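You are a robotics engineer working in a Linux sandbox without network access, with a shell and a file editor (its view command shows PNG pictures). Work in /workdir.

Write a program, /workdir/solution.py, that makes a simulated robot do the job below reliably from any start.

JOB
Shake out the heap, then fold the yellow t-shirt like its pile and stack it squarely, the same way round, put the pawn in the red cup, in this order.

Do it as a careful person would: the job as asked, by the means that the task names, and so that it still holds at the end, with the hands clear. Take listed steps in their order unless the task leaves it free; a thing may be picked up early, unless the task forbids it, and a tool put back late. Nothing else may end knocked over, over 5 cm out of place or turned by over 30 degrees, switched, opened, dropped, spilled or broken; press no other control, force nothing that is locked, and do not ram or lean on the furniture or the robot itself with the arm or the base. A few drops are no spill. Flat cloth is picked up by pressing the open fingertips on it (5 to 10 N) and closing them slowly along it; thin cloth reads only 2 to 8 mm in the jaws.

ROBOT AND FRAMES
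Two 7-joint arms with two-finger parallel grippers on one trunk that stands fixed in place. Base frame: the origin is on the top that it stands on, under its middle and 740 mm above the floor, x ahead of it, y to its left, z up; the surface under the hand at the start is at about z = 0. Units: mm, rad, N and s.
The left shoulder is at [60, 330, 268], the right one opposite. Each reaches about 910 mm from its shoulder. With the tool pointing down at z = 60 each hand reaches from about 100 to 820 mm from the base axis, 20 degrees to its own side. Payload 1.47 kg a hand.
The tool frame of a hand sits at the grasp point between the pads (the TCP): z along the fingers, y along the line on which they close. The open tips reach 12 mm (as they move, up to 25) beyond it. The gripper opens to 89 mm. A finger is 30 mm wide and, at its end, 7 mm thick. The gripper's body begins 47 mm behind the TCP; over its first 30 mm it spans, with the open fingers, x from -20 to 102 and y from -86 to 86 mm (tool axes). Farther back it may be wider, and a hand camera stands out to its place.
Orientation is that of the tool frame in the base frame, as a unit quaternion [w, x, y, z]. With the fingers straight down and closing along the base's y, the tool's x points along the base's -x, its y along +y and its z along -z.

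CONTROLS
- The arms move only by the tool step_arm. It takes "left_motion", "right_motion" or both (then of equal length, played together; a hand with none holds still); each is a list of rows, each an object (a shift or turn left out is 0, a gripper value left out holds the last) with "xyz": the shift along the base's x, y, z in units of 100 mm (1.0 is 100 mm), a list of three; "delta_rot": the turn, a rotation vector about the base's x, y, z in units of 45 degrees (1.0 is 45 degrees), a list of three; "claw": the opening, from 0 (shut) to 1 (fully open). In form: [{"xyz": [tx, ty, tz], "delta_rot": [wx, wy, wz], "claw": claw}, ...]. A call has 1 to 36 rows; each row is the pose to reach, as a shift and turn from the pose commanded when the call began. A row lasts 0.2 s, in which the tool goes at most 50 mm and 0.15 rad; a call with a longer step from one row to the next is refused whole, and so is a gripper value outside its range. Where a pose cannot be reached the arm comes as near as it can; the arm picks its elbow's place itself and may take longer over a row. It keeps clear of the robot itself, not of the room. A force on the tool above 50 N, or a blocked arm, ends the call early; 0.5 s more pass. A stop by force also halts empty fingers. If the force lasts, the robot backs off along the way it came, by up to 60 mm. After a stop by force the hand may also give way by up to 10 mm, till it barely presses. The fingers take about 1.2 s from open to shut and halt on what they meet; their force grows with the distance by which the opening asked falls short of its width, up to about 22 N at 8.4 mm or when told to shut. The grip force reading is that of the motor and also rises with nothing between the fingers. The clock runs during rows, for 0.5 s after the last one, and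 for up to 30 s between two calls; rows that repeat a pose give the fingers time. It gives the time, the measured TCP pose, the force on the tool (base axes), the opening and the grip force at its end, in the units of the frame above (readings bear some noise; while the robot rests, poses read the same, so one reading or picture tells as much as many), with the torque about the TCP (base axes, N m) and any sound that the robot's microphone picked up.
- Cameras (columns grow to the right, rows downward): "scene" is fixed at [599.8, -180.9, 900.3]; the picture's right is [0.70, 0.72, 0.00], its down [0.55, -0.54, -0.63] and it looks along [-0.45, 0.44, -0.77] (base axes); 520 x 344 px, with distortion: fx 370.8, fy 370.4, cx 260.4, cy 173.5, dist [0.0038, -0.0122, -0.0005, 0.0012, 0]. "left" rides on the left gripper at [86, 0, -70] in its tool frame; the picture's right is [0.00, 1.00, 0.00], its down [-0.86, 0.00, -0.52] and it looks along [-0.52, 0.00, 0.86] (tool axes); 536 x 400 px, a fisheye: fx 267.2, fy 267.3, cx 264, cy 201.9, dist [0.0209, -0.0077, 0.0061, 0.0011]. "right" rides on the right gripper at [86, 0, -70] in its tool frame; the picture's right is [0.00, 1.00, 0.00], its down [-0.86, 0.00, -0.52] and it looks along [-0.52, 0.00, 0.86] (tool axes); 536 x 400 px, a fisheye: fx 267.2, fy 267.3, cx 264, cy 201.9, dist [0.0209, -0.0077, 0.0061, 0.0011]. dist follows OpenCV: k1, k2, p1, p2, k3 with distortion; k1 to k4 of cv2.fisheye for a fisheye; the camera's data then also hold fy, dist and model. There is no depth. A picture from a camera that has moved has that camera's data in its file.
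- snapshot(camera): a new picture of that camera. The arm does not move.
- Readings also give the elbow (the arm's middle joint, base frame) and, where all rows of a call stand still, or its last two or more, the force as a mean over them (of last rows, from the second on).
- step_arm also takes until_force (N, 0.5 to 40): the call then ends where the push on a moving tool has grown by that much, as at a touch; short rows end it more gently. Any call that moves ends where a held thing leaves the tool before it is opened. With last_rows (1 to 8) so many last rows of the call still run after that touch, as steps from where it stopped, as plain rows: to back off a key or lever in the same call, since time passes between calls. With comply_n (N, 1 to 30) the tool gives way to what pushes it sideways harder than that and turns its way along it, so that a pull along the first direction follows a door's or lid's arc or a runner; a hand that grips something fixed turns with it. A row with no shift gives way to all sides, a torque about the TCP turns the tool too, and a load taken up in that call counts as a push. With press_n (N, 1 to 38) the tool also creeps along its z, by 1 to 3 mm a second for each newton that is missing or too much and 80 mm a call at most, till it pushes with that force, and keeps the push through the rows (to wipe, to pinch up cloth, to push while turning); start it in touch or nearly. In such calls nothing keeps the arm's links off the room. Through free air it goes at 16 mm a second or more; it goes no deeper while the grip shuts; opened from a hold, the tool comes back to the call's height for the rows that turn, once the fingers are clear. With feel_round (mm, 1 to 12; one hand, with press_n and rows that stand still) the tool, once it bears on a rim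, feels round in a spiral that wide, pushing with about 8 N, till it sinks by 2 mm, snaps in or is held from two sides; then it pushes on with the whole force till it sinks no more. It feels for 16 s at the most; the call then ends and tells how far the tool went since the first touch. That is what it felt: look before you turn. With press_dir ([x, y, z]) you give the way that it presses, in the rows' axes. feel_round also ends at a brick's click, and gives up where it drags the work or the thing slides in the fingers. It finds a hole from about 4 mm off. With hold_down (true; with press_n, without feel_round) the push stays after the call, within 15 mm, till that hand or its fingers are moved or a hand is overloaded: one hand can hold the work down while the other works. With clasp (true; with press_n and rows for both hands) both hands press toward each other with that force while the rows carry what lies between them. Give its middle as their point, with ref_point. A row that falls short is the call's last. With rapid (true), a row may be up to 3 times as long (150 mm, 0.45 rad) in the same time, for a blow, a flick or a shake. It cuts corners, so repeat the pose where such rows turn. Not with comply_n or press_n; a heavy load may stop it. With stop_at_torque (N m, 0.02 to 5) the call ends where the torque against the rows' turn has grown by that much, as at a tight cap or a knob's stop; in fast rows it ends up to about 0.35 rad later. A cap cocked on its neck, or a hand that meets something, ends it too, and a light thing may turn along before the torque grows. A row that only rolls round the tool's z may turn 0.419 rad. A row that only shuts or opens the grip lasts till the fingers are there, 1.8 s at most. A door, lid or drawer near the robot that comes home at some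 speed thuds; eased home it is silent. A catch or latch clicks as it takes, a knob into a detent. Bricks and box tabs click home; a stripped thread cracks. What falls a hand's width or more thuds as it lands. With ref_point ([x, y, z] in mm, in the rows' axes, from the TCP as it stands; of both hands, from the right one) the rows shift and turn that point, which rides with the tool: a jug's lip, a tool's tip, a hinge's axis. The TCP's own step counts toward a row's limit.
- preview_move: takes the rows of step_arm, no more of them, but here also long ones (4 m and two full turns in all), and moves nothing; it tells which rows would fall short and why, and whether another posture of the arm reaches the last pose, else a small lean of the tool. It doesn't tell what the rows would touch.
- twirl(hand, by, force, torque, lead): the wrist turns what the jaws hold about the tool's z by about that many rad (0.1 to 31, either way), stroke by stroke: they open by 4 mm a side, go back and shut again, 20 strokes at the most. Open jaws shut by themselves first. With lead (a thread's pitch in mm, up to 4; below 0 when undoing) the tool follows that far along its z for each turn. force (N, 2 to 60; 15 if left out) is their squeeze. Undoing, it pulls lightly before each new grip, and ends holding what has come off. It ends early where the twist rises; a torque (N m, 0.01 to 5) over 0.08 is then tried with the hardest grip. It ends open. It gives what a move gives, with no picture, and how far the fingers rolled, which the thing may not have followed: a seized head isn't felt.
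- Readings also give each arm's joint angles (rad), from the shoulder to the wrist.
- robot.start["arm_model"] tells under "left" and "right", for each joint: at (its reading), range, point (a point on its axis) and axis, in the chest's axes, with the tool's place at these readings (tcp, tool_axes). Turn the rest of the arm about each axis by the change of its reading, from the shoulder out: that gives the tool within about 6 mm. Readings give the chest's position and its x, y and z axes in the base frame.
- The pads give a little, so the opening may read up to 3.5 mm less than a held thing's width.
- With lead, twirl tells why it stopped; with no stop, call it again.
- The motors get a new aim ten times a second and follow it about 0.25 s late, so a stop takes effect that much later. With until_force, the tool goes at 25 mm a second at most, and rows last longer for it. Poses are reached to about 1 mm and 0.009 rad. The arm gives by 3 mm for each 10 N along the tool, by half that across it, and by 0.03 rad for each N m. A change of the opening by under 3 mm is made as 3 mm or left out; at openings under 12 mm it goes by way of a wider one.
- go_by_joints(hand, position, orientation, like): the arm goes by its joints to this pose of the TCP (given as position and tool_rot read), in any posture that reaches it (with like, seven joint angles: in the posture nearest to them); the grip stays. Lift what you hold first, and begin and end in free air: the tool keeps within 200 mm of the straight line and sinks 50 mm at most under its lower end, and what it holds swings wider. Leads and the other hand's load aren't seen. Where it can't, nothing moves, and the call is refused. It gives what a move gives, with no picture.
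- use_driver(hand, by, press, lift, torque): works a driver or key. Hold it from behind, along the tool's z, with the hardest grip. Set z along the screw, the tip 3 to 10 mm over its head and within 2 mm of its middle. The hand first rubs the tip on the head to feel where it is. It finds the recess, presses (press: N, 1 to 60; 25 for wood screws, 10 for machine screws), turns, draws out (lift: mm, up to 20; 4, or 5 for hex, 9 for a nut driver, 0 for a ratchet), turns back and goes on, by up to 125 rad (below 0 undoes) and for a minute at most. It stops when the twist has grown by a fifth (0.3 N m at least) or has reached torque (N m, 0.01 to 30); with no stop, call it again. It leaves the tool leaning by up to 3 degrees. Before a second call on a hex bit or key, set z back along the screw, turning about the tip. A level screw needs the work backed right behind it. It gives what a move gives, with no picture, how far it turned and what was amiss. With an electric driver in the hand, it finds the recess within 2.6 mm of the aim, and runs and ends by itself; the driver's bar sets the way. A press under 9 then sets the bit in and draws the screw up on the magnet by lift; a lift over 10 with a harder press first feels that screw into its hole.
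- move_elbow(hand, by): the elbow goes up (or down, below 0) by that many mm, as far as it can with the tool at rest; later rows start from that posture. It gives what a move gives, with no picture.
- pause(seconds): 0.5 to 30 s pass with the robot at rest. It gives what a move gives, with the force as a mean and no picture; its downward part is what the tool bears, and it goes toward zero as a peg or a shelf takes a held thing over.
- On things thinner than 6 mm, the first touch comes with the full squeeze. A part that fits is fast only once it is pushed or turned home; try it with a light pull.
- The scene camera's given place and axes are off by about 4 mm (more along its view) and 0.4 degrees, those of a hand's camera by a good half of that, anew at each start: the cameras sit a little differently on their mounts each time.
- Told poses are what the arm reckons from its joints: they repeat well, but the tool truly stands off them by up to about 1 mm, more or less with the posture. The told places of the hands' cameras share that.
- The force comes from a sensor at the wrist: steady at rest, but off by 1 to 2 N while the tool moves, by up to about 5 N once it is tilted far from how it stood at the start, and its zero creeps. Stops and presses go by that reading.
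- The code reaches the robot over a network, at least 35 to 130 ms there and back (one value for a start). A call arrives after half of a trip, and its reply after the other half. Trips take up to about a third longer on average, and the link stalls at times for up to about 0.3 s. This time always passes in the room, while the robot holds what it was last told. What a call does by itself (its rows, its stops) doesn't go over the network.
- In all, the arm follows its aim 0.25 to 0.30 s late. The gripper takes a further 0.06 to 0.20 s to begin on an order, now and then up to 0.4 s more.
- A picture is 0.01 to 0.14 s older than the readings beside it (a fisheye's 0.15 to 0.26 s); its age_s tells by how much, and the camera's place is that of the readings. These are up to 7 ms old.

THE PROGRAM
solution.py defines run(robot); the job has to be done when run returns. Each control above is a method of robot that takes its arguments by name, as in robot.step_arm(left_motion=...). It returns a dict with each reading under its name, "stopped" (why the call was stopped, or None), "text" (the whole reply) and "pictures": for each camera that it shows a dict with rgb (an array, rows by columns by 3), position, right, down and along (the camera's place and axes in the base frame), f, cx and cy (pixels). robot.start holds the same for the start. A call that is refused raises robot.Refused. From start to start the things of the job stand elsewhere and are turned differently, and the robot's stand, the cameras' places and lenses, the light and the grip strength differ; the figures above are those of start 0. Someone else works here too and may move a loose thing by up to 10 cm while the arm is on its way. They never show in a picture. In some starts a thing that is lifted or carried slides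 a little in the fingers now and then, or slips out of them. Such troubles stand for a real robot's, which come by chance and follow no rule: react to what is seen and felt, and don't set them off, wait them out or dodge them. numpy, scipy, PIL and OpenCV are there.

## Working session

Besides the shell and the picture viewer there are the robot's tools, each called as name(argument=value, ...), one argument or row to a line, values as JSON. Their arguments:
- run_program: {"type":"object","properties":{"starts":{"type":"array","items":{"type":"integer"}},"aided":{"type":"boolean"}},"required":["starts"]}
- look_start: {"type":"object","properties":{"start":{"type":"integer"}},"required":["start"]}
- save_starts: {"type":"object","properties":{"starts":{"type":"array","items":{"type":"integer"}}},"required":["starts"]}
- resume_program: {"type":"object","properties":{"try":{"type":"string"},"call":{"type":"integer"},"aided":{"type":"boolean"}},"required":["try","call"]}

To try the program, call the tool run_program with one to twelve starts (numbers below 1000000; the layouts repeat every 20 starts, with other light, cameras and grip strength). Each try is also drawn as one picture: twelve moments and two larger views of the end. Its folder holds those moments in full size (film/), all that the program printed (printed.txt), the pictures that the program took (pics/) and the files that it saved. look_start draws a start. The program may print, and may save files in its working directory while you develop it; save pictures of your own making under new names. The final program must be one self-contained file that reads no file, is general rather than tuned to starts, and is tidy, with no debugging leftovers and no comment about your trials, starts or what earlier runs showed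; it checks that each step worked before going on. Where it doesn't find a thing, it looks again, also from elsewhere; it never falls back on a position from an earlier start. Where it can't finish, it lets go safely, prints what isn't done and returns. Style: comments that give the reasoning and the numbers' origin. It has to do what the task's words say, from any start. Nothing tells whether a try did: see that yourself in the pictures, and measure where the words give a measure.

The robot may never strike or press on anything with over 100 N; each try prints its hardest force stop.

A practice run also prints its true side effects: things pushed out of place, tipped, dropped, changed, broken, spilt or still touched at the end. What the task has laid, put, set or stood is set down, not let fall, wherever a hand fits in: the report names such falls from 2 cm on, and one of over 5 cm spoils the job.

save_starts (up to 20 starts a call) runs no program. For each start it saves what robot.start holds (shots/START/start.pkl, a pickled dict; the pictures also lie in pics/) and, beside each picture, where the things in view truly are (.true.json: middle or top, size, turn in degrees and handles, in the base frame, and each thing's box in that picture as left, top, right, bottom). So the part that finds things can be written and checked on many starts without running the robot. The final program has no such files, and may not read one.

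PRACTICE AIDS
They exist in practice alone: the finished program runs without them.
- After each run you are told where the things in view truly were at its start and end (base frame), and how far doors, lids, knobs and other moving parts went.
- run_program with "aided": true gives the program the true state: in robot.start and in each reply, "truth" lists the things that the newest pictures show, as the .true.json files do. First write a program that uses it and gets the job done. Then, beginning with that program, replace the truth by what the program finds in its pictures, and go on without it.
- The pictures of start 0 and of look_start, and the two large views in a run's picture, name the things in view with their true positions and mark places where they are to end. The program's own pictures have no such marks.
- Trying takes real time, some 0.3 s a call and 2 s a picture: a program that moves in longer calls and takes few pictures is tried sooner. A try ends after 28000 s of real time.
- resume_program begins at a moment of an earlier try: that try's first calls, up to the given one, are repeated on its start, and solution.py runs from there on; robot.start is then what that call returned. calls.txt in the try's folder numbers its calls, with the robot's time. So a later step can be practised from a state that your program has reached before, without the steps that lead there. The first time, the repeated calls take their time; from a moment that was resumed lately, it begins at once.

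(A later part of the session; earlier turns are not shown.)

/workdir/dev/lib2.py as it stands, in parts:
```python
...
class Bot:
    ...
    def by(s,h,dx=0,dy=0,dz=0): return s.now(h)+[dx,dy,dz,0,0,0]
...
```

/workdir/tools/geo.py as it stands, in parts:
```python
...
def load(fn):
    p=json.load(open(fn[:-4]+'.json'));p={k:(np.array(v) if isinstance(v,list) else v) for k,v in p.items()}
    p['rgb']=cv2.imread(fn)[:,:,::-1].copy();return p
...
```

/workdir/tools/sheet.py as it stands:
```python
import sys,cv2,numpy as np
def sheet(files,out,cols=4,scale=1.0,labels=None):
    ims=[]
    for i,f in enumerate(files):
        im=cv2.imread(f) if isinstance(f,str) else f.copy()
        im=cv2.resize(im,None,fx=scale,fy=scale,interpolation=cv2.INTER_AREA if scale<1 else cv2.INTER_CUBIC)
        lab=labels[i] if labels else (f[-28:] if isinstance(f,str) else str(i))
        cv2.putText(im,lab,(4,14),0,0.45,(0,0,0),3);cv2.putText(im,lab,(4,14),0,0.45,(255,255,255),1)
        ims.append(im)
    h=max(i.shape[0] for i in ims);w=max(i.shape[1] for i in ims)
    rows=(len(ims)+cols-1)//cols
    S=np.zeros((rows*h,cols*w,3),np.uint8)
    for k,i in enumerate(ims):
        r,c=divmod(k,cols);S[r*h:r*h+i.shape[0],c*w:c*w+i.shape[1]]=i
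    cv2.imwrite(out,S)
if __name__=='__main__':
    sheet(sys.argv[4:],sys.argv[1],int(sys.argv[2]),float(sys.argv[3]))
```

View /workdir/view/a.png

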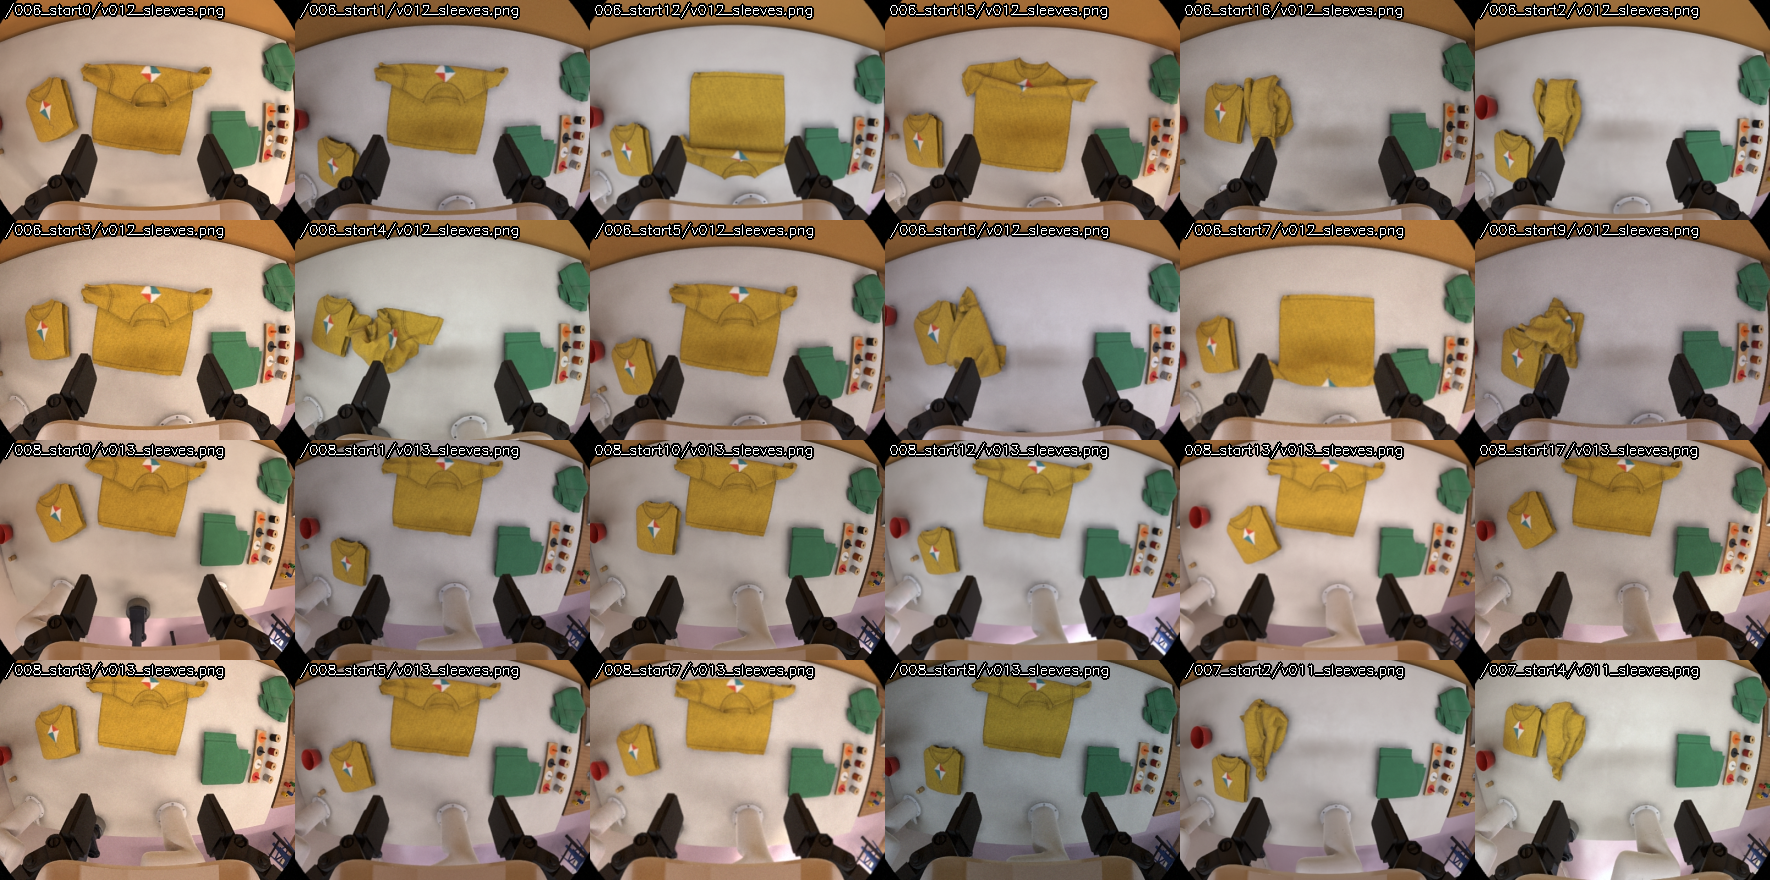

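View /workdir/view/b.png

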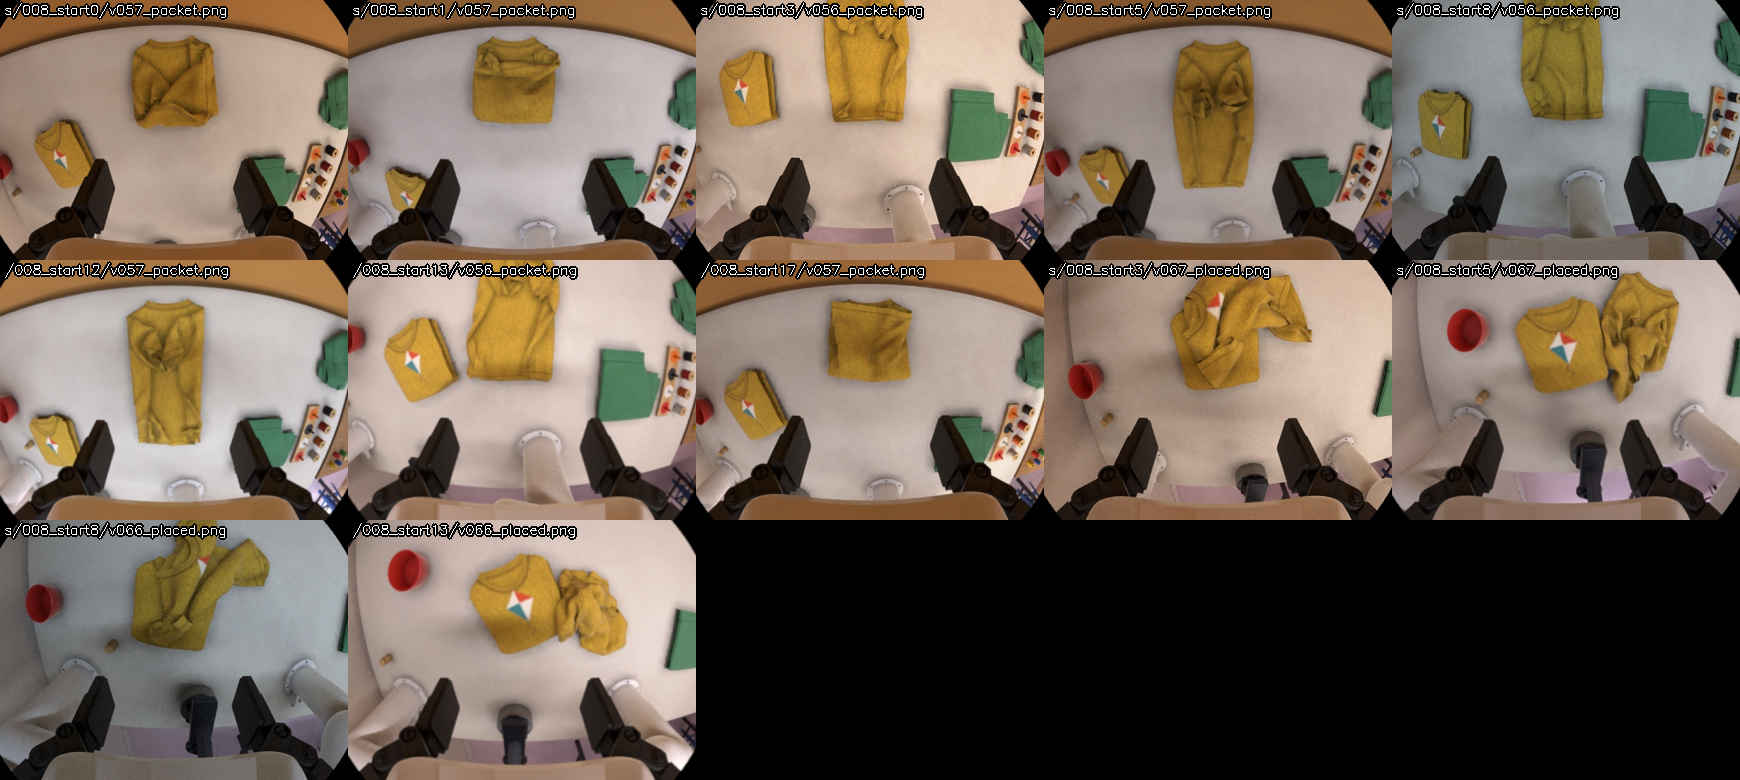

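```bash
cd /workdir; grep -h -E "^\[5[0-3]\]" runs/008_start{10,0,1,17,5}/log.txt | sed 's/, /,/g' | cut -c1-420; echo; cat runs/011_start10/log.txt | sed 's/, /,/g' | cut -c1-330
```

```text
[50] t=113.0 r=613 over L[262,-202,9,-90,0,-17] F[-1.8,14.0,0.2] o=30.0 g=0.1 q=[0.9,0.5,0.3,2.1,-0.0,0.2,-0.4] R[265,-342,13,90,0,17] F[1.6,-13.8,0.3] o=29.6 g=0.1 q=[0.4,-0.6,-1.1,3.1,-0.5,0.6,-1.6] 
[51] t=115.2 r=631 pinch L[278,-203,6,-90,0,-17] F[-1.5,16.4,3.3] o=4.0 g=4.2 q=[0.9,0.5,0.3,2.1,-0.0,0.3,-0.4] R[280,-341,10,90,0,18] F[1.9,-16.0,2.0] o=2.0 g=28.0 q=[0.5,-0.6,-1.1,3.0,-0.4,0.6,-1.7] 
[52] t=119.4 r=662 half L[615,-209,16,-91,0,-17] F[-5.0,12.6,-1.9] o=2.4 g=27.9 q=[0.6,1.3,0.3,0.6,-0.0,1.0,-0.9] R[608,-351,25,89,0,17] F[4.4,-12.6,3.0] o=2.0 g=28.1 q=[0.6,0.7,-0.9,1.8,1.0,1.1,-2.3] 
[53] t=121.0 r=680 open L[619,-207,16,-90,0,-17] F[0.0,10.0,-3.5] o=29.6 g=0.0 q=[0.7,1.5,0.3,0.3,-0.0,1.2,-0.9] R[615,-349,26,89,0,17] F[-0.4,-10.9,3.9] o=30.0 g=0.0 q=[0.6,0.8,-0.8,1.8,1.0,1.1,-2.3]  NOTE left hand out of reach,approached as far as the arm can: row 2 (row 2: the arm is stretched; short by 7.0 mm and 0.0 rad)
[50] t=114.8 r=590 over L[311,50,11,-91,0,-17] F[-2.6,13.0,-1.4] o=30.1 g=0.0 q=[0.8,0.0,0.1,2.7,0.9,0.2,-1.6] R[313,-91,14,89,0,17] F[2.7,-12.8,1.8] o=30.1 g=0.1 q=[0.8,-0.0,-0.1,2.8,0.9,0.3,-1.6] 
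[51] t=116.6 r=606 pinch L[325,49,9,-91,0,-17] F[-3.0,13.1,0.0] o=0.0 g=17.1 q=[0.7,0.1,0.1,2.7,0.9,0.3,-1.6] R[327,-91,12,89,0,17] F[2.2,-12.4,1.8] o=2.9 g=9.7 q=[0.8,-0.0,-0.1,2.8,0.9,0.3,-1.7] 
[52] t=120.9 r=639 half L[672,45,20,-91,0,-17] F[-4.9,10.0,-1.1] o=0.0 g=16.9 q=[0.4,0.8,-0.1,1.4,0.4,0.8,-1.5] R[668,-99,25,88,0,17] F[4.7,-9.4,1.5] o=2.9 g=9.4 q=[0.4,0.8,-0.2,1.5,0.5,0.9,-1.6] 
[53] t=123.2 r=654 open L[685,44,71,-91,-1,-17] F[-14.7,11.1,-7.3] o=26.8 g=0.1 q=[0.4,0.8,-0.1,1.3,0.4,1.0,-1.4] R[685,-99,80,89,0,16] F[-0.2,-10.3,-1.4] o=28.8 g=0.0 q=[0.4,0.7,-0.2,1.4,0.5,1.0,-1.5] 
[50] t=121.3 r=695 over L[302,-206,11,-90,0,-15] F[0.8,-0.5,0.5] o=29.5 g=0.1 q=[0.9,0.5,0.3,2.0,-0.0,0.4,-0.5] R[277,-338,11,90,0,15] F[-0.6,0.0,0.2] o=30.2 g=0.1 q=[0.3,-0.5,-0.8,3.1,-0.2,0.5,-1.8] 
[51] t=123.0 r=708 pinch L[319,-210,6,-90,0,-16] F[0.0,-0.3,5.9] o=3.2 g=27.6 q=[0.8,0.6,0.3,2.0,-0.0,0.4,-0.5] R[292,-336,8,90,0,15] F[-1.7,0.2,6.4] o=4.0 g=3.9 q=[0.5,-0.4,-0.9,3.0,-0.1,0.5,-1.8] 
[52] t=127.1 r=740 half L[583,-197,6,-84,-4,-14] F[38.5,-8.9,12.1] o=2.9 g=27.7 q=[0.6,1.2,0.2,0.8,0.0,1.0,-0.8] R[591,-329,19,96,3,16] F[-37.8,7.9,15.3] o=2.5 g=28.1 q=[0.5,0.6,-0.6,2.0,0.8,0.9,-2.4] 
[53] t=133.6 r=780 open L[593,-191,53,-83,-5,-14] F[43.0,-10.5,2.4] o=28.8 g=0.1 q=[0.6,1.3,0.2,0.5,0.0,1.3,-0.8] R[607,-327,69,97,2,14] F[-42.7,10.9,-3.0] o=29.5 g=0.0 q=[0.5,0.5,-0.7,1.9,0.7,0.9,-2.2] 
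[50] t=109.2 r=572 over L[268,-197,11,-91,-15,-17] F[-1.8,13.4,3.5] o=29.6 g=0.1 q=[0.8,0.5,0.3,2.0,0.4,0.5,-0.9] R[271,-337,15,88,-14,18] F[2.2,-14.0,0.4] o=29.6 g=0.0 q=[0.6,-0.3,-1.0,2.9,-0.0,0.8,-1.8] 
[51] t=110.8 r=584 pinch L[282,-198,8,-91,-14,-17] F[-2.8,15.3,2.9] o=2.4 g=27.8 q=[0.8,0.6,0.3,2.0,0.4,0.5,-0.9] R[285,-337,11,88,-14,18] F[2.2,-15.8,1.0] o=2.0 g=5.2 q=[0.7,-0.2,-1.0,2.8,0.1,0.8,-1.9] 
[52] t=115.0 r=619 half L[618,-212,20,-92,0,-17] F[-6.9,13.4,-1.0] o=2.4 g=28.1 q=[0.7,1.4,0.1,0.5,0.1,1.1,-1.0] R[603,-352,25,87,0,17] F[6.0,-13.2,1.2] o=2.0 g=5.7 q=[0.5,0.7,-0.7,1.8,0.9,1.0,-2.2] 
[53] t=116.4 r=628 open L[617,-207,20,-91,0,-17] F[2.3,9.2,-2.4] o=29.6 g=0.0 q=[0.7,1.4,0.1,0.5,0.1,1.1,-0.9] R[612,-349,26,89,1,16] F[-2.2,-9.2,2.2] o=30.0 g=0.1 q=[0.5,0.7,-0.7,1.8,0.9,1.0,-2.2]  NOTE left hand out of reach,approached as far as the arm can: row 2 (row 2: the arm is stretched; short by 10.0 mm and 0.0 rad)
[50] t=111.8 r=624 over L[263,-199,82,-89,14,-18] F[4.7,19.6,2.8] o=29.6 g=0.0 q=[0.9,0.3,0.3,2.2,-0.6,0.3,0.2] R[270,-340,95,87,16,17] F[-5.8,-19.8,-3.5] o=30.4 g=0.1 q=[0.3,-2.0,-1.3,3.1,-1.2,1.7,-1.1]  NOTE right hand out of reach,approached as far as the arm can: row 12 (row 12: joint 2,4 at its end (1 is at the shoulder); short by 13.0 mm and 0.07 rad
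[51] t=113.4 r=626 pinch L[278,-200,81,-89,14,-18] F[5.0,18.7,1.7] o=0.0 g=22.1 q=[0.8,0.3,0.3,2.2,-0.6,0.3,0.2] R[285,-339,94,87,16,17] F[-5.8,-18.9,-2.4] o=0.0 g=22.4 q=[0.4,-2.0,-1.3,3.1,-1.2,1.6,-1.1] 
[52] t=117.9 r=631 half L[613,-214,93,-93,1,-17] F[-10.3,18.7,-3.2] o=0.0 g=22.3 q=[0.6,1.2,0.4,0.5,-0.2,1.2,-0.9] R[599,-352,105,83,-1,18] F[9.5,-19.2,2.6] o=0.0 g=22.8 q=[1.9,-1.3,-1.6,1.8,-1.0,1.4,-1.0] 
[53] t=119.9 r=633 open L[615,-210,93,-92,1,-17] F[-3.7,16.0,-3.9] o=30.0 g=0.0 q=[0.7,1.4,0.4,0.3,-0.2,1.3,-0.9] R[607,-349,106,85,-1,17] F[3.8,-16.2,2.8] o=30.0 g=0.0 q=[1.9,-1.3,-1.6,1.7,-1.0,1.4,-1.0]  NOTE left hand out of reach,approached as far as the arm can: row 2 (row 2: the arm is stretched; short by 9.0 mm and 0.0 rad)

{'tilt': 25,'op': 50,'depth': 20,'lay': 40,'path': ((-100,270,1),(-85,205,1),(-10,165,1),(45,115,1),(70,70,1),(80,56,1)),'yaw': {'left': -90,'right': -90},'in': {'left': 15,'right': 15}}
[1] t=129.0 r=1 look R[475,-275,299,0,14,0] F[0.3,-0.4,0.3] o=88.8 g=0.0 q=[2.0,0.9,-2.2,2.2,0.8,1.4,-0.5] 
[2] snap right packet {'own_corners': [[621,-318,6],[626,-240,14],[540,-213,20],[493,-326,11]],'neck': [631,-281,2],'top_z': 44,'lies_open': 0.28}
packet [ 542. -271.] 0.0 210.0 192.0
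[3] t=132.8 r=5 swing R[542,-271,120,104,0,0] F[-0.2,-0.2,0.4] o=88.8 g=0.1 q=[-0.1,0.2,0.2,2.1,-0.0,0.9,-1.7] 
[4] t=134.4 r=8 over R[542,-271,13,104,0,0] F[0.4,0.1,0.4] o=88.8 g=0.0 q=[-0.0,0.4,0.2,2.2,-0.1,0.6,-1.6] 
[5] t=135.3 r=11 press R[542,-271,11,104,0,0] F[0.7,-0.1,0.4] o=88.8 g=0.1 q=[-0.0,0.4,0.2,2.2,-0.1,0.6,-1.6] 
[6] t=140.9 r=45 spin R[526,-255,-6,-91,0,1] F[0.0,0.3,3.5] o=88.8 g=0.5 q=[0.6,0.4,-0.4,2.2,0.3,0.6,1.5] 
[7] t=142.1 r=51 up R[525,-255,109,-91,0,1] F[0.2,0.0,0.5] o=88.8 g=0.1 q=[0.7,0.1,-0.5,2.2,0.1,0.8,1.7] 
[8] t=145.4 r=54 look R[475,-275,301,0,14,0] F[0.3,-0.8,0.0] o=88.8 g=0.0 q=[0.8,-0.5,-0.5,2.2,-0.3,1.1,0.4] 
[9] snap right spun {'own_corners': [[424,-248,7],[456,-325,10],[547,-312,19],[536,-189,11]],'neck': [435,-291,2],'top_z': 47,'lies_open': 0.29}
packet [ 518.2956543  -259.32110596] 26.995838165283203 191.72479248046875 206.1159210205078
[10] t=147.5 r=57 swing R[475,-358,117,-63,15,25] F[0.2,0.0,0.2] o=88.8 g=0.0 q=[0.3,-0.1,-0.6,2.5,0.7,0.7,0.3] 
[11] t=149.3 r=58 swing L[414,-236,116,-63,29,-2] F[0.1,-0.3,-0.6] o=29.6 g=0.0 q=[1.3,0.6,-0.2,1.6,-0.5,0.8,0.4] 
[12] t=151.7 r=65 over L[440,-222,18,-63,29,-2] F[-0.6,-0.3,-0.2] o=49.6 g=0.2 q=[1.2,0.8,-0.2,1.6,-0.6,0.6,0.5] R[502,-344,18,-63,15,25] F[0.4,-0.1,0.1] o=49.6 g=0.1 q=[0.4,0.3,-0.5,2.4,1.2,0.6,-0.1] 
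[13] t=154.3 r=80 scoop L[421,-233,8,-63,29,-2] F[0.7,0.3,2.0] o=5.2 g=4.6 q=[1.3,0.8,-0.2,1.6,-0.6,0.6,0.5] R[481,-354,7,-63,16,25] F[0.5,0.4,3.2] o=4.0 g=27.8 q=[0.3,0.3,-0.5,2.5,1.2,0.6,-0.2] 
[14] t=157.1 r=95 lift L[481,-199,268,-63,7,-13] F[-0.3,0.2,-0.7] o=3.2 g=27.6 q=[0.7,0.5,0.2,1.3,-0.0,1.1,-0.2] R[545,-324,269,-63,-7,13] F[0.5,-0.1,0.4] o=4.0 g=27.8 q=[0.4,0.2,-0.6,1.7,0.3,1.5,0.9] 
[15] snap scene hang {'own_corners': [[484,-212,269],[520,-309,272],[523,-321,28],[460,-216,38]],'neck': [429,-294,2],'top_z': 292,'lies_open': 0.16}
[16] t=163.3 r=132 place L[440,66,57,-99,-42,-9] F[-0.6,-0.5,0.3] o=3.2 g=27.6 q=[0.3,0.7,0.1,1.6,0.4,1.5,-1.5] R[419,-72,56,-99,-37,21] F[0.1,-0.2,0.6] o=3.6 g=28.0 q=[0.6,0.6,-0.3,1.8,0.7,1.4,1.7] 
[17] snap scene laid {'own_corners': [[434,55,60],[411,-45,69],[314,-116,22],[277,-53,43]],'neck': [302,-139,2],'top_z': 85,'lies_open': 0.34}
[18] t=165.3 r=142 open L[469,62,157,-99,-42,-9] F[-0.6,-0.6,0.6] o=30.0 g=0.1 q=[0.3,0.7,0.1,1.3,0.3,1.8,-1.4] R[448,-77,157,-99,-37,21] F[0.4,-0.4,0.7] o=29.6 g=0.1 q=[0.6,0.5,-0.4,1.7,0.6,1.7,1.8] 
[19] t=167.5 r=144 swing L[520,330,329,-10,0,0] F[-0.7,-0.3,-0.2] o=30.0 g=0.2 q=[0.0,-0.1,-0.0,1.8,-0.0,1.4,-0.2] 
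[20] t=170.9 r=146 clear R[320,10,280,0,10,0] F[0.3,-0.1,0.3] o=88.8 g=0.0 q=[1.0,-0.3,0.0,2.1,-0.1,1.2,1.0] 
[21] snap right placed {'own_corners': [[442,56,57],[427,-36,62],[313,-116,22],[277,-52,43]],'neck': [302,-140,2],'top_z': 85,'lies_open': 0.36}
[22] t=175.5 r=150 swing R[319,-187,60,81,8,49] F[0.6,0.2,0.0] o=88.8 g=0.0 q=[1.0,-0.6,-1.1,3.0,0.9,0.5,-2.3] 
[23] snap right side {'own_corners': [[442,56,57],[427,-36,62],[313,-116,22],[277,-52,43]],'neck': [302,-140,2],'top_z': 85,'lies_open': 0.36}
```

```bash
cd /workdir; python3 tools/sheet.py view/a.png 3 1.0 runs/011_start10/v*.png; python3 - <<'E'
import pickle,numpy as np
d=pickle.load(open('shots/1/start.pkl','rb'));m=d['arm_model']
for h in m: print(h,{k:np.round(v,2).tolist() for k,v in m[h].items()})
E
```

```text
Traceback (most recent call last):
  File "<stdin>", line 3, in <module>
numpy._core._exceptions._UFuncOutputCastingError: Cannot cast ufunc 'multiply' output from dtype('float64') to dtype('bool') with casting rule 'same_kind'
```

View /workdir/view/a.png

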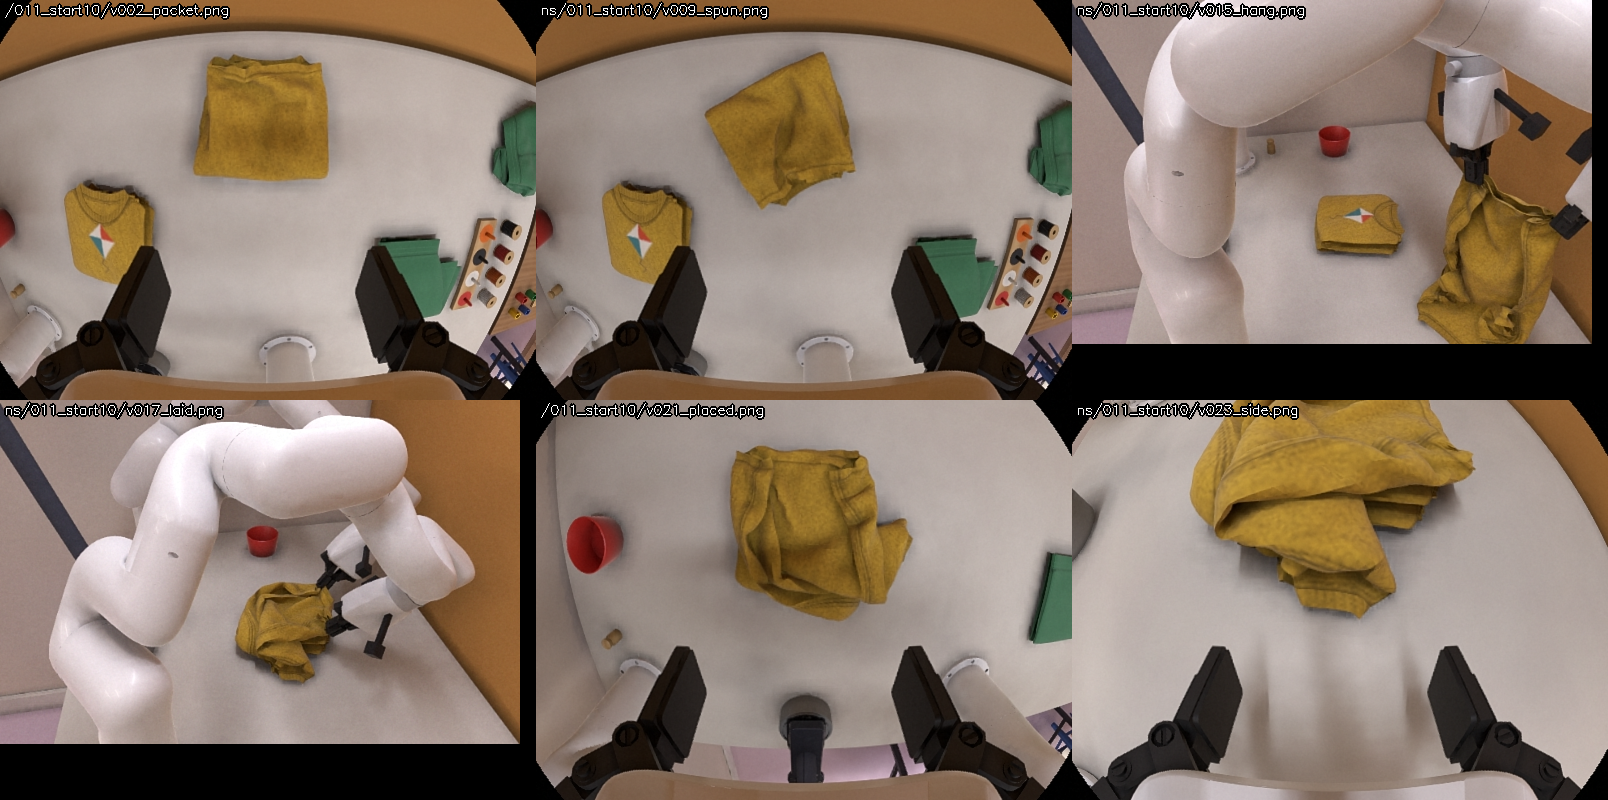

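```bash
cd /workdir; grep -h -o -E "(STOP|NOTE) .{0,140}" runs/*/log.txt | sed -E 's/[0-9.]+/N/g' | cut -c1-150 | sort | uniq -c | sort -rn | head -24; python3 - <<'E'
import pickle,numpy as np,json,glob
d=pickle.load(open('shots/1/start.pkl','rb'));m=d['arm_model']
print({k:(np.round(v,2).tolist() if k!='x' and not isinstance(v,bool) and np.array(v).dtype!=bool else v) for k,v in m['right'].items()})
print(d.keys(), d['pictures']['right'].keys())
for s in range(20):
    T={}
    for f in glob.glob(f'shots/{s}/pics/*.true.json'):
        for t in json.load(open(f))['things']:
            k=t['name']
            if k not in T or t['centre'][2]>T[k]['centre'][2]: T[k]=t
    print(s,*[f"{k[:9]}{[int(x) for x in t['centre'][:2]]}{(int(t['yaw']+90) if k.startswith('folded y') else '')}" for k,t in sorted(T.items())])
E
```

```text
     94 NOTE hardest press of base, trunk or arm so far: N N
     21 STOP stopped in row N (left hand): the arm was blocked (forearm on something outside); the commanded pose is now th NOTE hardest press of base, t
     12 NOTE left hand out of reach, approached as far as the arm can: row N (row N: the arm is stretched; short by N mm and N rad)
      7 STOP stopped in row N (left hand): the arm was blocked (forearm on something outside); the commanded pose is now t NOTE hardest press of base, t
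      3 STOP stopped in row N (left hand): the arm was blocked (forearm on something outside); the commanded pose is now t
      3 NOTE right hand out of reach, approached as far as the arm can: row N (row N: the arm would meet the other arm; short by N mm and N rad) NOT
      2 STOP stopped in row N (right hand): the held thing left the tool; the commanded pose is now the measured one stopped in row N (right hand): the
      2 STOP stopped in row N (right hand): the held thing left the tool; the commanded pose is now the measured one
      2 STOP stopped in row N (right hand): the force on the tool passed its limit at N N (the readings are from after th stops so far: N, the hardest 
      2 STOP stopped in row N (left hand): the force on the tool passed its limit at N N (the readings are from after the stops so far: N, the hardest 
      2 STOP stopped in row N (left hand): the force on the tool passed its limit at N N (the readings are from after the NOTE hardest press of base, t
      2 NOTE right hand out of reach, approached as far as the arm can: row N (row N: the arm would meet the other arm; short by N mm and N rad)
      2 NOTE right hand out of reach, approached as far as the arm can: row N (row N: joint N, N at its end (N is at the shoulder); short by N mm an
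      2 NOTE left hand out of reach, approached as far as the arm can: row N (row N: the arm would meet the robot's body; short by N mm and N rad
      2 NOTE left hand out of reach, approached as far as the arm can: row N (row N: the arm is stretched; short by N mm and N rad) NOTE hardest pr
      1 STOP stopped in row N (right hand): the force on the tool passed its limit at N N (the readings are from after the stops so far: N, the hardest 
      1 STOP stopped in row N (right hand): the force on the tool passed its limit at N N (the readings are from after the NOTE hardest press of base, t
      1 STOP stopped in row N (right hand): the force on the tool passed its limit at N N (the readings are from after the
      1 STOP stopped in row N (right hand): the force on the tool passed its limit at N N (the readings are from after th
      1 STOP stopped in row N (right hand): the arm was blocked (hand on something outside); the commanded pose is now the NOTE left hand out of reach, 
      1 STOP stopped in row N (right hand): the arm was blocked (hand on something outside); the commanded pose is now the NOTE hardest press of base, t
      1 STOP stopped in row N (left hand): the held thing left the tool; the commanded pose is now the measured one NOTE hardest press of base, trunk or 
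      1 STOP stopped in row N (left hand): the held thing left the tool; the commanded pose is now the measured one
      1 STOP stopped in row N (left hand): the arm was blocked; the commanded pose is now the measured one NOTE hardest press of base, trunk or arm so fa
{'at': [0.8, -0.28, -0.15, 2.09, -0.04, 1.33, -2.47], 'range': [[-3.05, 3.05], [-2.02, 2.06], [-3.05, 3.05], [-0.05, 3.16], [-3.05, 3.05], [-1.66, 3.11], [-3.05, 3.05]], 'point': [[60.0, -330.0, 0.0], [60.0, -330.0, 0.0], [3.3, -388.9, 281.4], [43.5, -358.3, 295.9], [320.0, -142.0, 289.4], [320.0, -142.0, 289.4], [379.4, -94.7, 192.4]], 'axis': [[0.0, 0.0, 1.0], [-0.72, 0.69, 0.0], [-0.19, -0.2, 0.96], [-0.62, 0.79, 0.04], [0.76, 0.61, -0.24], [-0.62, 0.78, -0.0], [0.0, -0.0, -1.0]], 'slides': [False, False, False, False, False, False, False], 'tcp': [379.4, -94.7, 42.6], 'tool_axes': [[-1.0, -0.0, -0.0], [-0.0, 1.0, -0.0], [0.0, -0.0, -1.0]]}
dict_keys(['stopped', 'text', 'time_s', 'left_position', 'left_tool_rot', 'left_contact_force', 'left_wrist_torque', 'left_opening', 'left_gripper_force', 'left_joint angles', 'left_elbow', 'right_position', 'right_tool_rot', 'right_contact_force', 'right_wrist_torque', 'right_opening', 'right_gripper_force', 'right_joint angles', 'right_elbow', 'chest position', 'chest axes', 'pictures', 'arm_model']) dict_keys(['position', 'right', 'down', 'along', 'f', 'cx', 'cy', 'fy', 'dist', 'model', 'age_s', 'rgb'])
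0 folded ye[399, 292]24 pawn[217, 608] red cup[342, 625] yellow t-[369, 13]
1 folded ye[211, 98]-12 pawn[277, 366] red cup[367, 284] yellow t-[319, -237]
2 folded ye[230, 102]-10 pawn[201, 314] red cup[409, 218] yellow t-[321, -243]
3 folded ye[402, 108]9 pawn[210, 421] red cup[336, 450] yellow t-[369, -187]
4 folded ye[428, 140]-15 pawn[201, 392] red cup[322, 367] yellow t-[371, -193]
5 folded ye[274, 69]15 pawn[157, 268] red cup[321, 273] yellow t-[319, -237]
6 folded ye[391, 278]22 pawn[183, 604] red cup[457, 555] yellow t-[371, 7]
7 folded ye[345, 107]12 pawn[175, 244] red cup[272, 350] yellow t-[319, -237]
8 folded ye[257, 69]-9 pawn[161, 214] red cup[281, 384] yellow t-[319, -237]
9 folded ye[308, 105]-13 pawn[186, 430] red cup[319, 421] yellow t-[371, -193]
10 folded ye[350, 10]-9 pawn[170, 366] red cup[354, 343] yellow t-[319, -237]
11 folded ye[316, 35]14 pawn[194, 232] red cup[344, 313] yellow t-[321, -243]
12 folded ye[254, 98]8 pawn[220, 234] red cup[367, 291] yellow t-[319, -237]
13 folded ye[319, -10]26 pawn[186, 369] red cup[410, 235] yellow t-[319, -237]
14 folded ye[321, 35]20 pawn[154, 262] red cup[336, 358] yellow t-[321, -243]
15 folded ye[296, 102]3 pawn[294, 263] red cup[340, 356] yellow t-[321, -243]
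16 folded ye[396, 312]-7 pawn[173, 604] red cup[342, 578] yellow t-[371, 7]
17 folded ye[376, 67]27 pawn[184, 282] red cup[357, 314] yellow t-[319, -237]
18 folded ye[192, 108]-4 pawn[196, 256] red cup[388, 244] yellow t-[321, -243]
19 folded ye[330, -2]-19 pawn[171, 217] red cup[288, 240] yellow t-[321, -243]
```

```bash
mkdir -p /workdir/src; cd /workdir; cat > src/a_motion.py <<'E'
"""Shake out the heap, fold the yellow t-shirt like its pile, stack it, and put the pawn in the red cup.

The shirt is hung by a tip to find its corners, spread face down with two hands, folded at both
sides and then in half, and turned over as it is laid on the pile. Each step is checked by the
jaws' opening and by a picture; a step that fails is repeated, or the shirt is spread anew.
Lengths are in mm, angles in degrees and forces in N.
"""
import cv2
import numpy as np
from scipy import ndimage, optimize
from scipy.spatial.transform import Rotation
import json, time  #DBG
T0 = time.time()  #DBG
def log(*a):  #DBG
    with open('log.txt', 'a') as f: print(*[np.round(x).astype(int).tolist() if isinstance(x, np.ndarray) else round(float(x), 2) if isinstance(x, (float, np.floating)) else x for x in a], file=f)  #DBG

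HANDS = ('left', 'right')
SIDE = {'left': 1, 'right': -1}

# The gripper, from its data sheet.
WIDE = 89.0         # full opening
TIP = 24.5          # how far the shut fingertips reach beyond the TCP
FINGER = 15.0       # half a finger's width
# The arm, from robot.start["arm_model"].
UPPER_ARM, FOREARM = 298.0, 351.0
WRIST_BACK, WRIST_ASIDE = 247.0, 76.0   # where joint 6 sits, from the TCP
STRETCH = (180.0, 635.0)                # shoulder to joint 6, with a reserve at both ends
ELBOW_OUT = 50.0    # the left elbow stays this near its shoulder's y, since a wall may stand there
# Outer points of the hand's camera, body and wrist, in tool axes from the fingertips.
HULL = np.array([[104, 0, -85], [104, 0, -115], [-65, 0, -125], [-65, 0, -165], [0, 62, -75],
                 [0, -62, -75], [0, 50, -270], [0, -50, -270], [50, 0, -270], [-50, 0, -270]], float)


class Setback(Exception):
    """A step did not work; the caller lets go and tries again."""


# ---------------------------------------------------------------- plane geometry

def unit(angle):
    return np.array([np.cos(np.radians(angle)), np.sin(np.radians(angle))])


def heading(vector):
    return float(np.degrees(np.arctan2(vector[1], vector[0])))


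def norm(vector):
    return float(np.linalg.norm(vector))


def wrap(angle, half=180.0):
    return (angle + half) % (2 * half) - half


class Frame:
    """Axes on the table: v runs along `angle`, u to the left of it."""

    def __init__(self, origin, angle):
        self.origin, self.angle = np.array(origin[:2], float), float(angle)
        self.u, self.v = unit(angle + 90), unit(angle)

    def at(self, u, v):
        return self.origin + np.multiply.outer(u, self.u) + np.multiply.outer(v, self.v)

    def local(self, points):
        offset = np.asarray(points)[..., :2] - self.origin
        return np.stack([offset @ self.u, offset @ self.v], -1)


# ---------------------------------------------------------------- poses
# A pose is [x, y, z, yaw, lean x, lean y]: the place of the shut fingertips, the way in which the
# camera stands out (the jaws close across it), and how far the fingers point away from plumb.

def pose(xy, z, yaw, lean=(0.0, 0.0)):
    return np.array([xy[0], xy[1], z, yaw, lean[0], lean[1]], float)


def shifted(p, by=(0.0, 0.0), up=0.0):
    return p + [by[0], by[1], up, 0, 0, 0]


def placed(p, xy=None, z=None):
    return pose(p if xy is None else xy, p[2] if z is None else z, p[3], p[4:])


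def leaning(p):
    return Rotation.from_rotvec([p[5], -p[4], 0], degrees=True)


def rotation(p):
    return leaning(p) * Rotation.from_euler('xz', [180, p[3]], degrees=True)


def tcp(p):
    return p[:3] - TIP * rotation(p).apply([0, 0, 1])


def in_turn(*stations):
    """Turn a series of {hand: pose} into {hand: series of poses}."""
    return {hand: [station[hand] for station in stations] for hand in stations[0]}


class Arms:
    """Moves the hands through fingertip poses and keeps the latest reading."""

    def __init__(self, robot):
        self.robot, self.reading = robot, robot.start
        self.shoulder = {hand: np.add(robot.start['chest position'], robot.start['arm_model'][hand]['point'][0])
                         for hand in HANDS}
        self.opening = {hand: self.reading[hand + '_opening'] for hand in HANDS}
        self.wall = np.inf      # x of the wall beyond the table, once it has been seen
        self.n = 0; self.truth = robot.start.get('truth')  #DBG

    def note(self, tag, hands=HANDS):  #DBG
        l = self.reading; self.n += 1  #DBG
        import sys; tag = tag or next(f.f_code.co_name for f in (sys._getframe(k) for k in range(2, 9)) if f.f_code.co_name not in ('go', 'play', 'swing'))  #DBG
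        log(f"[{self.n}] t={l['time_s']:.1f} r={time.time()-T0:.0f} {tag}", *[f"{h[0].upper()}{self.now(h).round().astype(int).tolist()} F{np.round(l[h+'_contact_force']).astype(int).tolist()} o={l[h+'_opening']} q={np.round(l[h+'_joint angles'],1).tolist()}" for h in hands], f"ey={l['left_elbow'][1]:.0f}" if l['left_elbow'][1] > 365 else '', ('STOP ' + l['stopped'][:110]) if l['stopped'] else '', *['NOTE ' + x[:170] for x in l['text'].split('\n') if any(k in x for k in ('short', 'sound', 'hardest press', 'reach', 'clear'))])  #DBG
    def now(self, hand):
        w, x, y, z = self.reading[hand + '_tool_rot']
        tool = Rotation.from_quat([x, y, z, w])
        along = tool.apply([0, 0, 1])
        tips = self.reading[hand + '_position'] + TIP * along
        p = pose(tips, tips[2], 0, np.degrees(np.arccos(np.clip(-along[2], -1, 1))) * unit(heading(along)))
        # The joints tell which full turn the wrist is on, so that it is never wound into its stop.
        joints = self.reading[hand + '_joint angles']
        rough = -SIDE[hand] * np.degrees(joints[0] + joints[2] - joints[6])
        p[3] = rough + wrap(heading((leaning(p).inv() * tool).apply([1, 0, 0])) - rough)
        return p

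    def gap(self, hand):
        return self.reading[hand + '_opening']

    def force(self, hand):
        return np.array(self.reading[hand + '_contact_force'])

    def azimuth(self, hand, point):
        return heading(point[:2] - self.shoulder[hand][:2])

    def strain(self, hand, p):
        """By how many mm and degrees a pose breaks the limits of the arm and the room."""
        tool = rotation(p)
        top = p[:3] - (WRIST_BACK + TIP) * tool.apply([0, 0, 1])
        azimuth = self.azimuth(hand, top)
        wrist = top - WRIST_ASIDE * leaning(p).apply([*unit(azimuth), 0]) - self.shoulder[hand]
        stretch = norm(wrist)
        bend = (UPPER_ARM ** 2 + stretch ** 2 - FOREARM ** 2) / (2 * UPPER_ARM * stretch)
        rise = np.arctan2(wrist[2], norm(wrist[:2])) + np.arccos(np.clip(bend, -1, 1))
        elbow_out = UPPER_ARM * np.cos(rise) * unit(azimuth)[1] if hand == 'left' and azimuth < 0 else 0
        excess = (stretch - STRETCH[1], STRETCH[0] - stretch, elbow_out - ELBOW_OUT,
                  abs(p[3] - azimuth) - 155,                                # joint 7 ends at 175
                  p[0] + tool.apply(HULL)[:, 0].max() - (self.wall - 12))
        return sum(max(0.0, amount) for amount in excess)

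    def eased(self, poses, along=None):
        """Add to all of {hand: pose} the least common lean (along one way, if given) that fits."""
        ways = [unit(angle) for angle in range(0, 360, 30)] if along is None else [along, -along]
        best = (np.inf, poses)
        for amount in range(0, 56, 4):
            if amount >= best[0]:
                break
            for way in ways:
                trial = {hand: p + [0, 0, 0, 0, *(amount * way)] for hand, p in poses.items()}
                cost = amount + 3 * sum(self.strain(hand, p) for hand, p in trial.items())
                if cost < best[0]:
                    best = (cost, trial)
        if best[0] > 70: log('STRAIN', best[0], *best[1].values())  #DBG
        return best[1]

    def stance(self, hand, points, closing):
        """A pose at the first point, with the jaws along `closing`, that reaches all the points.

        It leans only about the closing line, so that both fingertips meet the table together.
        """
        azimuth = self.azimuth(hand, points[0])
        options = []
        for yaw in (azimuth + wrap(closing + quarter - azimuth) for quarter in (90, -90)):
            for lean in range(-40, 51, 5):
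                poses = [pose(point, 0, yaw, lean * unit(yaw)) for point in points]
                cost = abs(lean) + 0.1 * abs(yaw - azimuth) + 3 * sum(self.strain(hand, p) for p in poses)
                options.append((cost, poses[0]))
        if min(o[0] for o in options) > 70: log('STRAIN stance', hand, min(o[0] for o in options), *points)  #DBG
        return min(options, key=lambda option: option[0])[1]

    def play(self, paths, **options):
        """Run {hand: [(pose, opening or None), ...]} row by row, 36 rows to a call."""
        count, done = len(next(iter(paths.values()))), 0
        while done < count:
            batch = {hand: path[done:done + 36] for hand, path in paths.items()}
            holding = [hand for hand in paths if self.opening[hand] == 0]
            motions = {}
            for hand, path in batch.items():
                start = self.now(hand)
                motions[hand + '_motion'] = rows = []
                for p, opening in path:
                    if opening is not None:
                        self.opening[hand] = opening
                    turn = rotation(p) * rotation(start).inv()
                    rows.append({'xyz': ((tcp(p) - tcp(start)) / 100).tolist(),
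                                 'delta_rot': (turn.as_rotvec(degrees=True) / 45).tolist(),
                                 'claw': float(np.clip(self.opening[hand] / WIDE, 0, 1))})
            self.reading = self.robot.step_arm(**motions, **options)
            self.note('', paths)  #DBG
            stopped = self.reading['stopped']
            if not stopped:
                done += 36
            elif 'until_force' in options:
                return
            elif 'left the tool' in stopped and not any(self.opening[hand] == 0 for hand in holding):
                # Cloth that drops off open fingers ends the call too: go on from the nearest row.
                misses = sum(np.linalg.norm([p - self.now(hand) for p, _ in path], axis=1)
                             for hand, path in batch.items())
                done += int(np.argmin(misses)) + 1
            else:
                raise Setback(stopped)

    def go(self, goals, step=45.0, turn=8.0, opening=None, hold=0, **options):
        """Move in straight lines through {hand: pose or list of poses}.

        `step` (mm) and `turn` limit a row, a little under the robot's 50 mm and 0.15 rad; `step`
        and `opening` may also be lists, with one value for each leg.
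        """
        goals = {hand: goal if isinstance(goal, list) else [goal] for hand, goal in goals.items()}
        here = {hand: self.now(hand) for hand in goals}
        paths = {hand: [] for hand in goals}
        for leg in range(len(next(iter(goals.values())))):
            leg_step = step[leg] if isinstance(step, list) else step
            leg_opening = opening[leg] if isinstance(opening, list) else opening
            ways = {hand: goals[hand][leg] - here[hand] for hand in goals}
            rows = max(1, *(int(np.ceil(max(norm(way[:3]) / leg_step, norm(way[3:]) / turn)))
                            for way in ways.values()))
            for hand, way in ways.items():
                paths[hand] += [(here[hand] + way * (row + 1) / rows, leg_opening) for row in range(rows)]
                here[hand] = goals[hand][leg]
        self.play({hand: path + path[-1:] * hold for hand, path in paths.items()}, **options)

    def swing(self, hand, p):
        """Go through free air by the joints, which also puts the elbow back straight up."""
        azimuth = self.azimuth(hand, p)
        radius = norm(tcp(p)[:2] - self.shoulder[hand][:2])
        pitch = (radius - 480) / 300 + (330 - p[2]) / 500   # rough; it only picks the posture
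        mirror = -SIDE[hand]
        like = [mirror * np.radians(azimuth), pitch, 0, 2.0, 0, 1.2, mirror * np.radians(azimuth - p[3])]
        x, y, z, w = rotation(p).as_quat()
        try:
            self.reading = self.robot.go_by_joints(hand=hand, position=tcp(p).tolist(),
                                                   orientation=[w, x, y, z], like=like)
        except self.robot.Refused as refusal:
            log('REFUSED', refusal)  #DBG
            return self.go({hand: p})
        self.note('swing', [hand])  #DBG
        if self.reading['stopped']:
            raise Setback(self.reading['stopped'])

    def rise(self, z, hands=HANDS):
        """Take the hands that are lower than z straight up to it."""
        low = {hand: placed(self.now(hand), z=z) for hand in hands if self.now(hand)[2] < z - 10}
        if low:
            self.go(low)

    def picture(self, hand, name=None):
        reply = self.robot.snapshot(camera=hand)
        self.n += 1; p = reply['pictures'][hand]; self.truth = reply.get('truth'); t = next((t for t in self.truth or [] if t['name'] == 'yellow t-shirt'), None)  #DBG
        import sys; name = name or next(f.f_code.co_name for f in (sys._getframe(k) for k in range(1, 9)) if f.f_code.co_name not in ('look', 'view', 'look_at_shirt'))  #DBG
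        log(f'[{self.n}] snap', hand, name, {k: np.round(t[k]).astype(int).tolist() if k != 'lies_open' else t[k] for k in ('own_corners', 'neck', 'top_z', 'lies_open')} if t else '')  #DBG
        cv2.imwrite(f'v{self.n:03d}_{name}.png', p['rgb'][:, :, ::-1])  #DBG
        json.dump({**{k: (v.tolist() if isinstance(v, np.ndarray) else v) for k, v in p.items() if k != 'rgb'}, 'truth': t, 'all': self.truth}, open(f'v{self.n:03d}_{name}.json', 'w'))  #DBG
        return reply['pictures'][hand]
E
python3 tools/sheet.py view/a.png 4 0.85 shots/{0,18,19,9}/pics/000_{right,left}.png runs/008_start{10,0}/v*placed.png runs/008_start5/v*placed.png runs/008_start13/v*placed.png
```

```text
[ WARN:0@0.082] global loadsave.cpp:275 findDecoder imread_('runs/008_start0/v*placed.png'): can't open/read file: check file path/integrity
Traceback (most recent call last):
  File "/workdir/tools/sheet.py", line 17, in <module>
    sheet(sys.argv[4:],sys.argv[1],int(sys.argv[2]),float(sys.argv[3]))
    ~~~~~^^^^^^^^^^^^^^^^^^^^^^^^^^^^^^^^^^^^^^^^^^^^^^^^^^^^^^^^^^^^^^
  File "/workdir/tools/sheet.py", line 6, in sheet
    im=cv2.resize(im,None,fx=scale,fy=scale,interpolation=cv2.INTER_AREA if scale<1 else cv2.INTER_CUBIC)
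cv2.error: OpenCV(4.12.0) /io/opencv/modules/imgproc/src/resize.cpp:4208: error: (-215:Assertion failed) !ssize.empty() in function 'resize'
```

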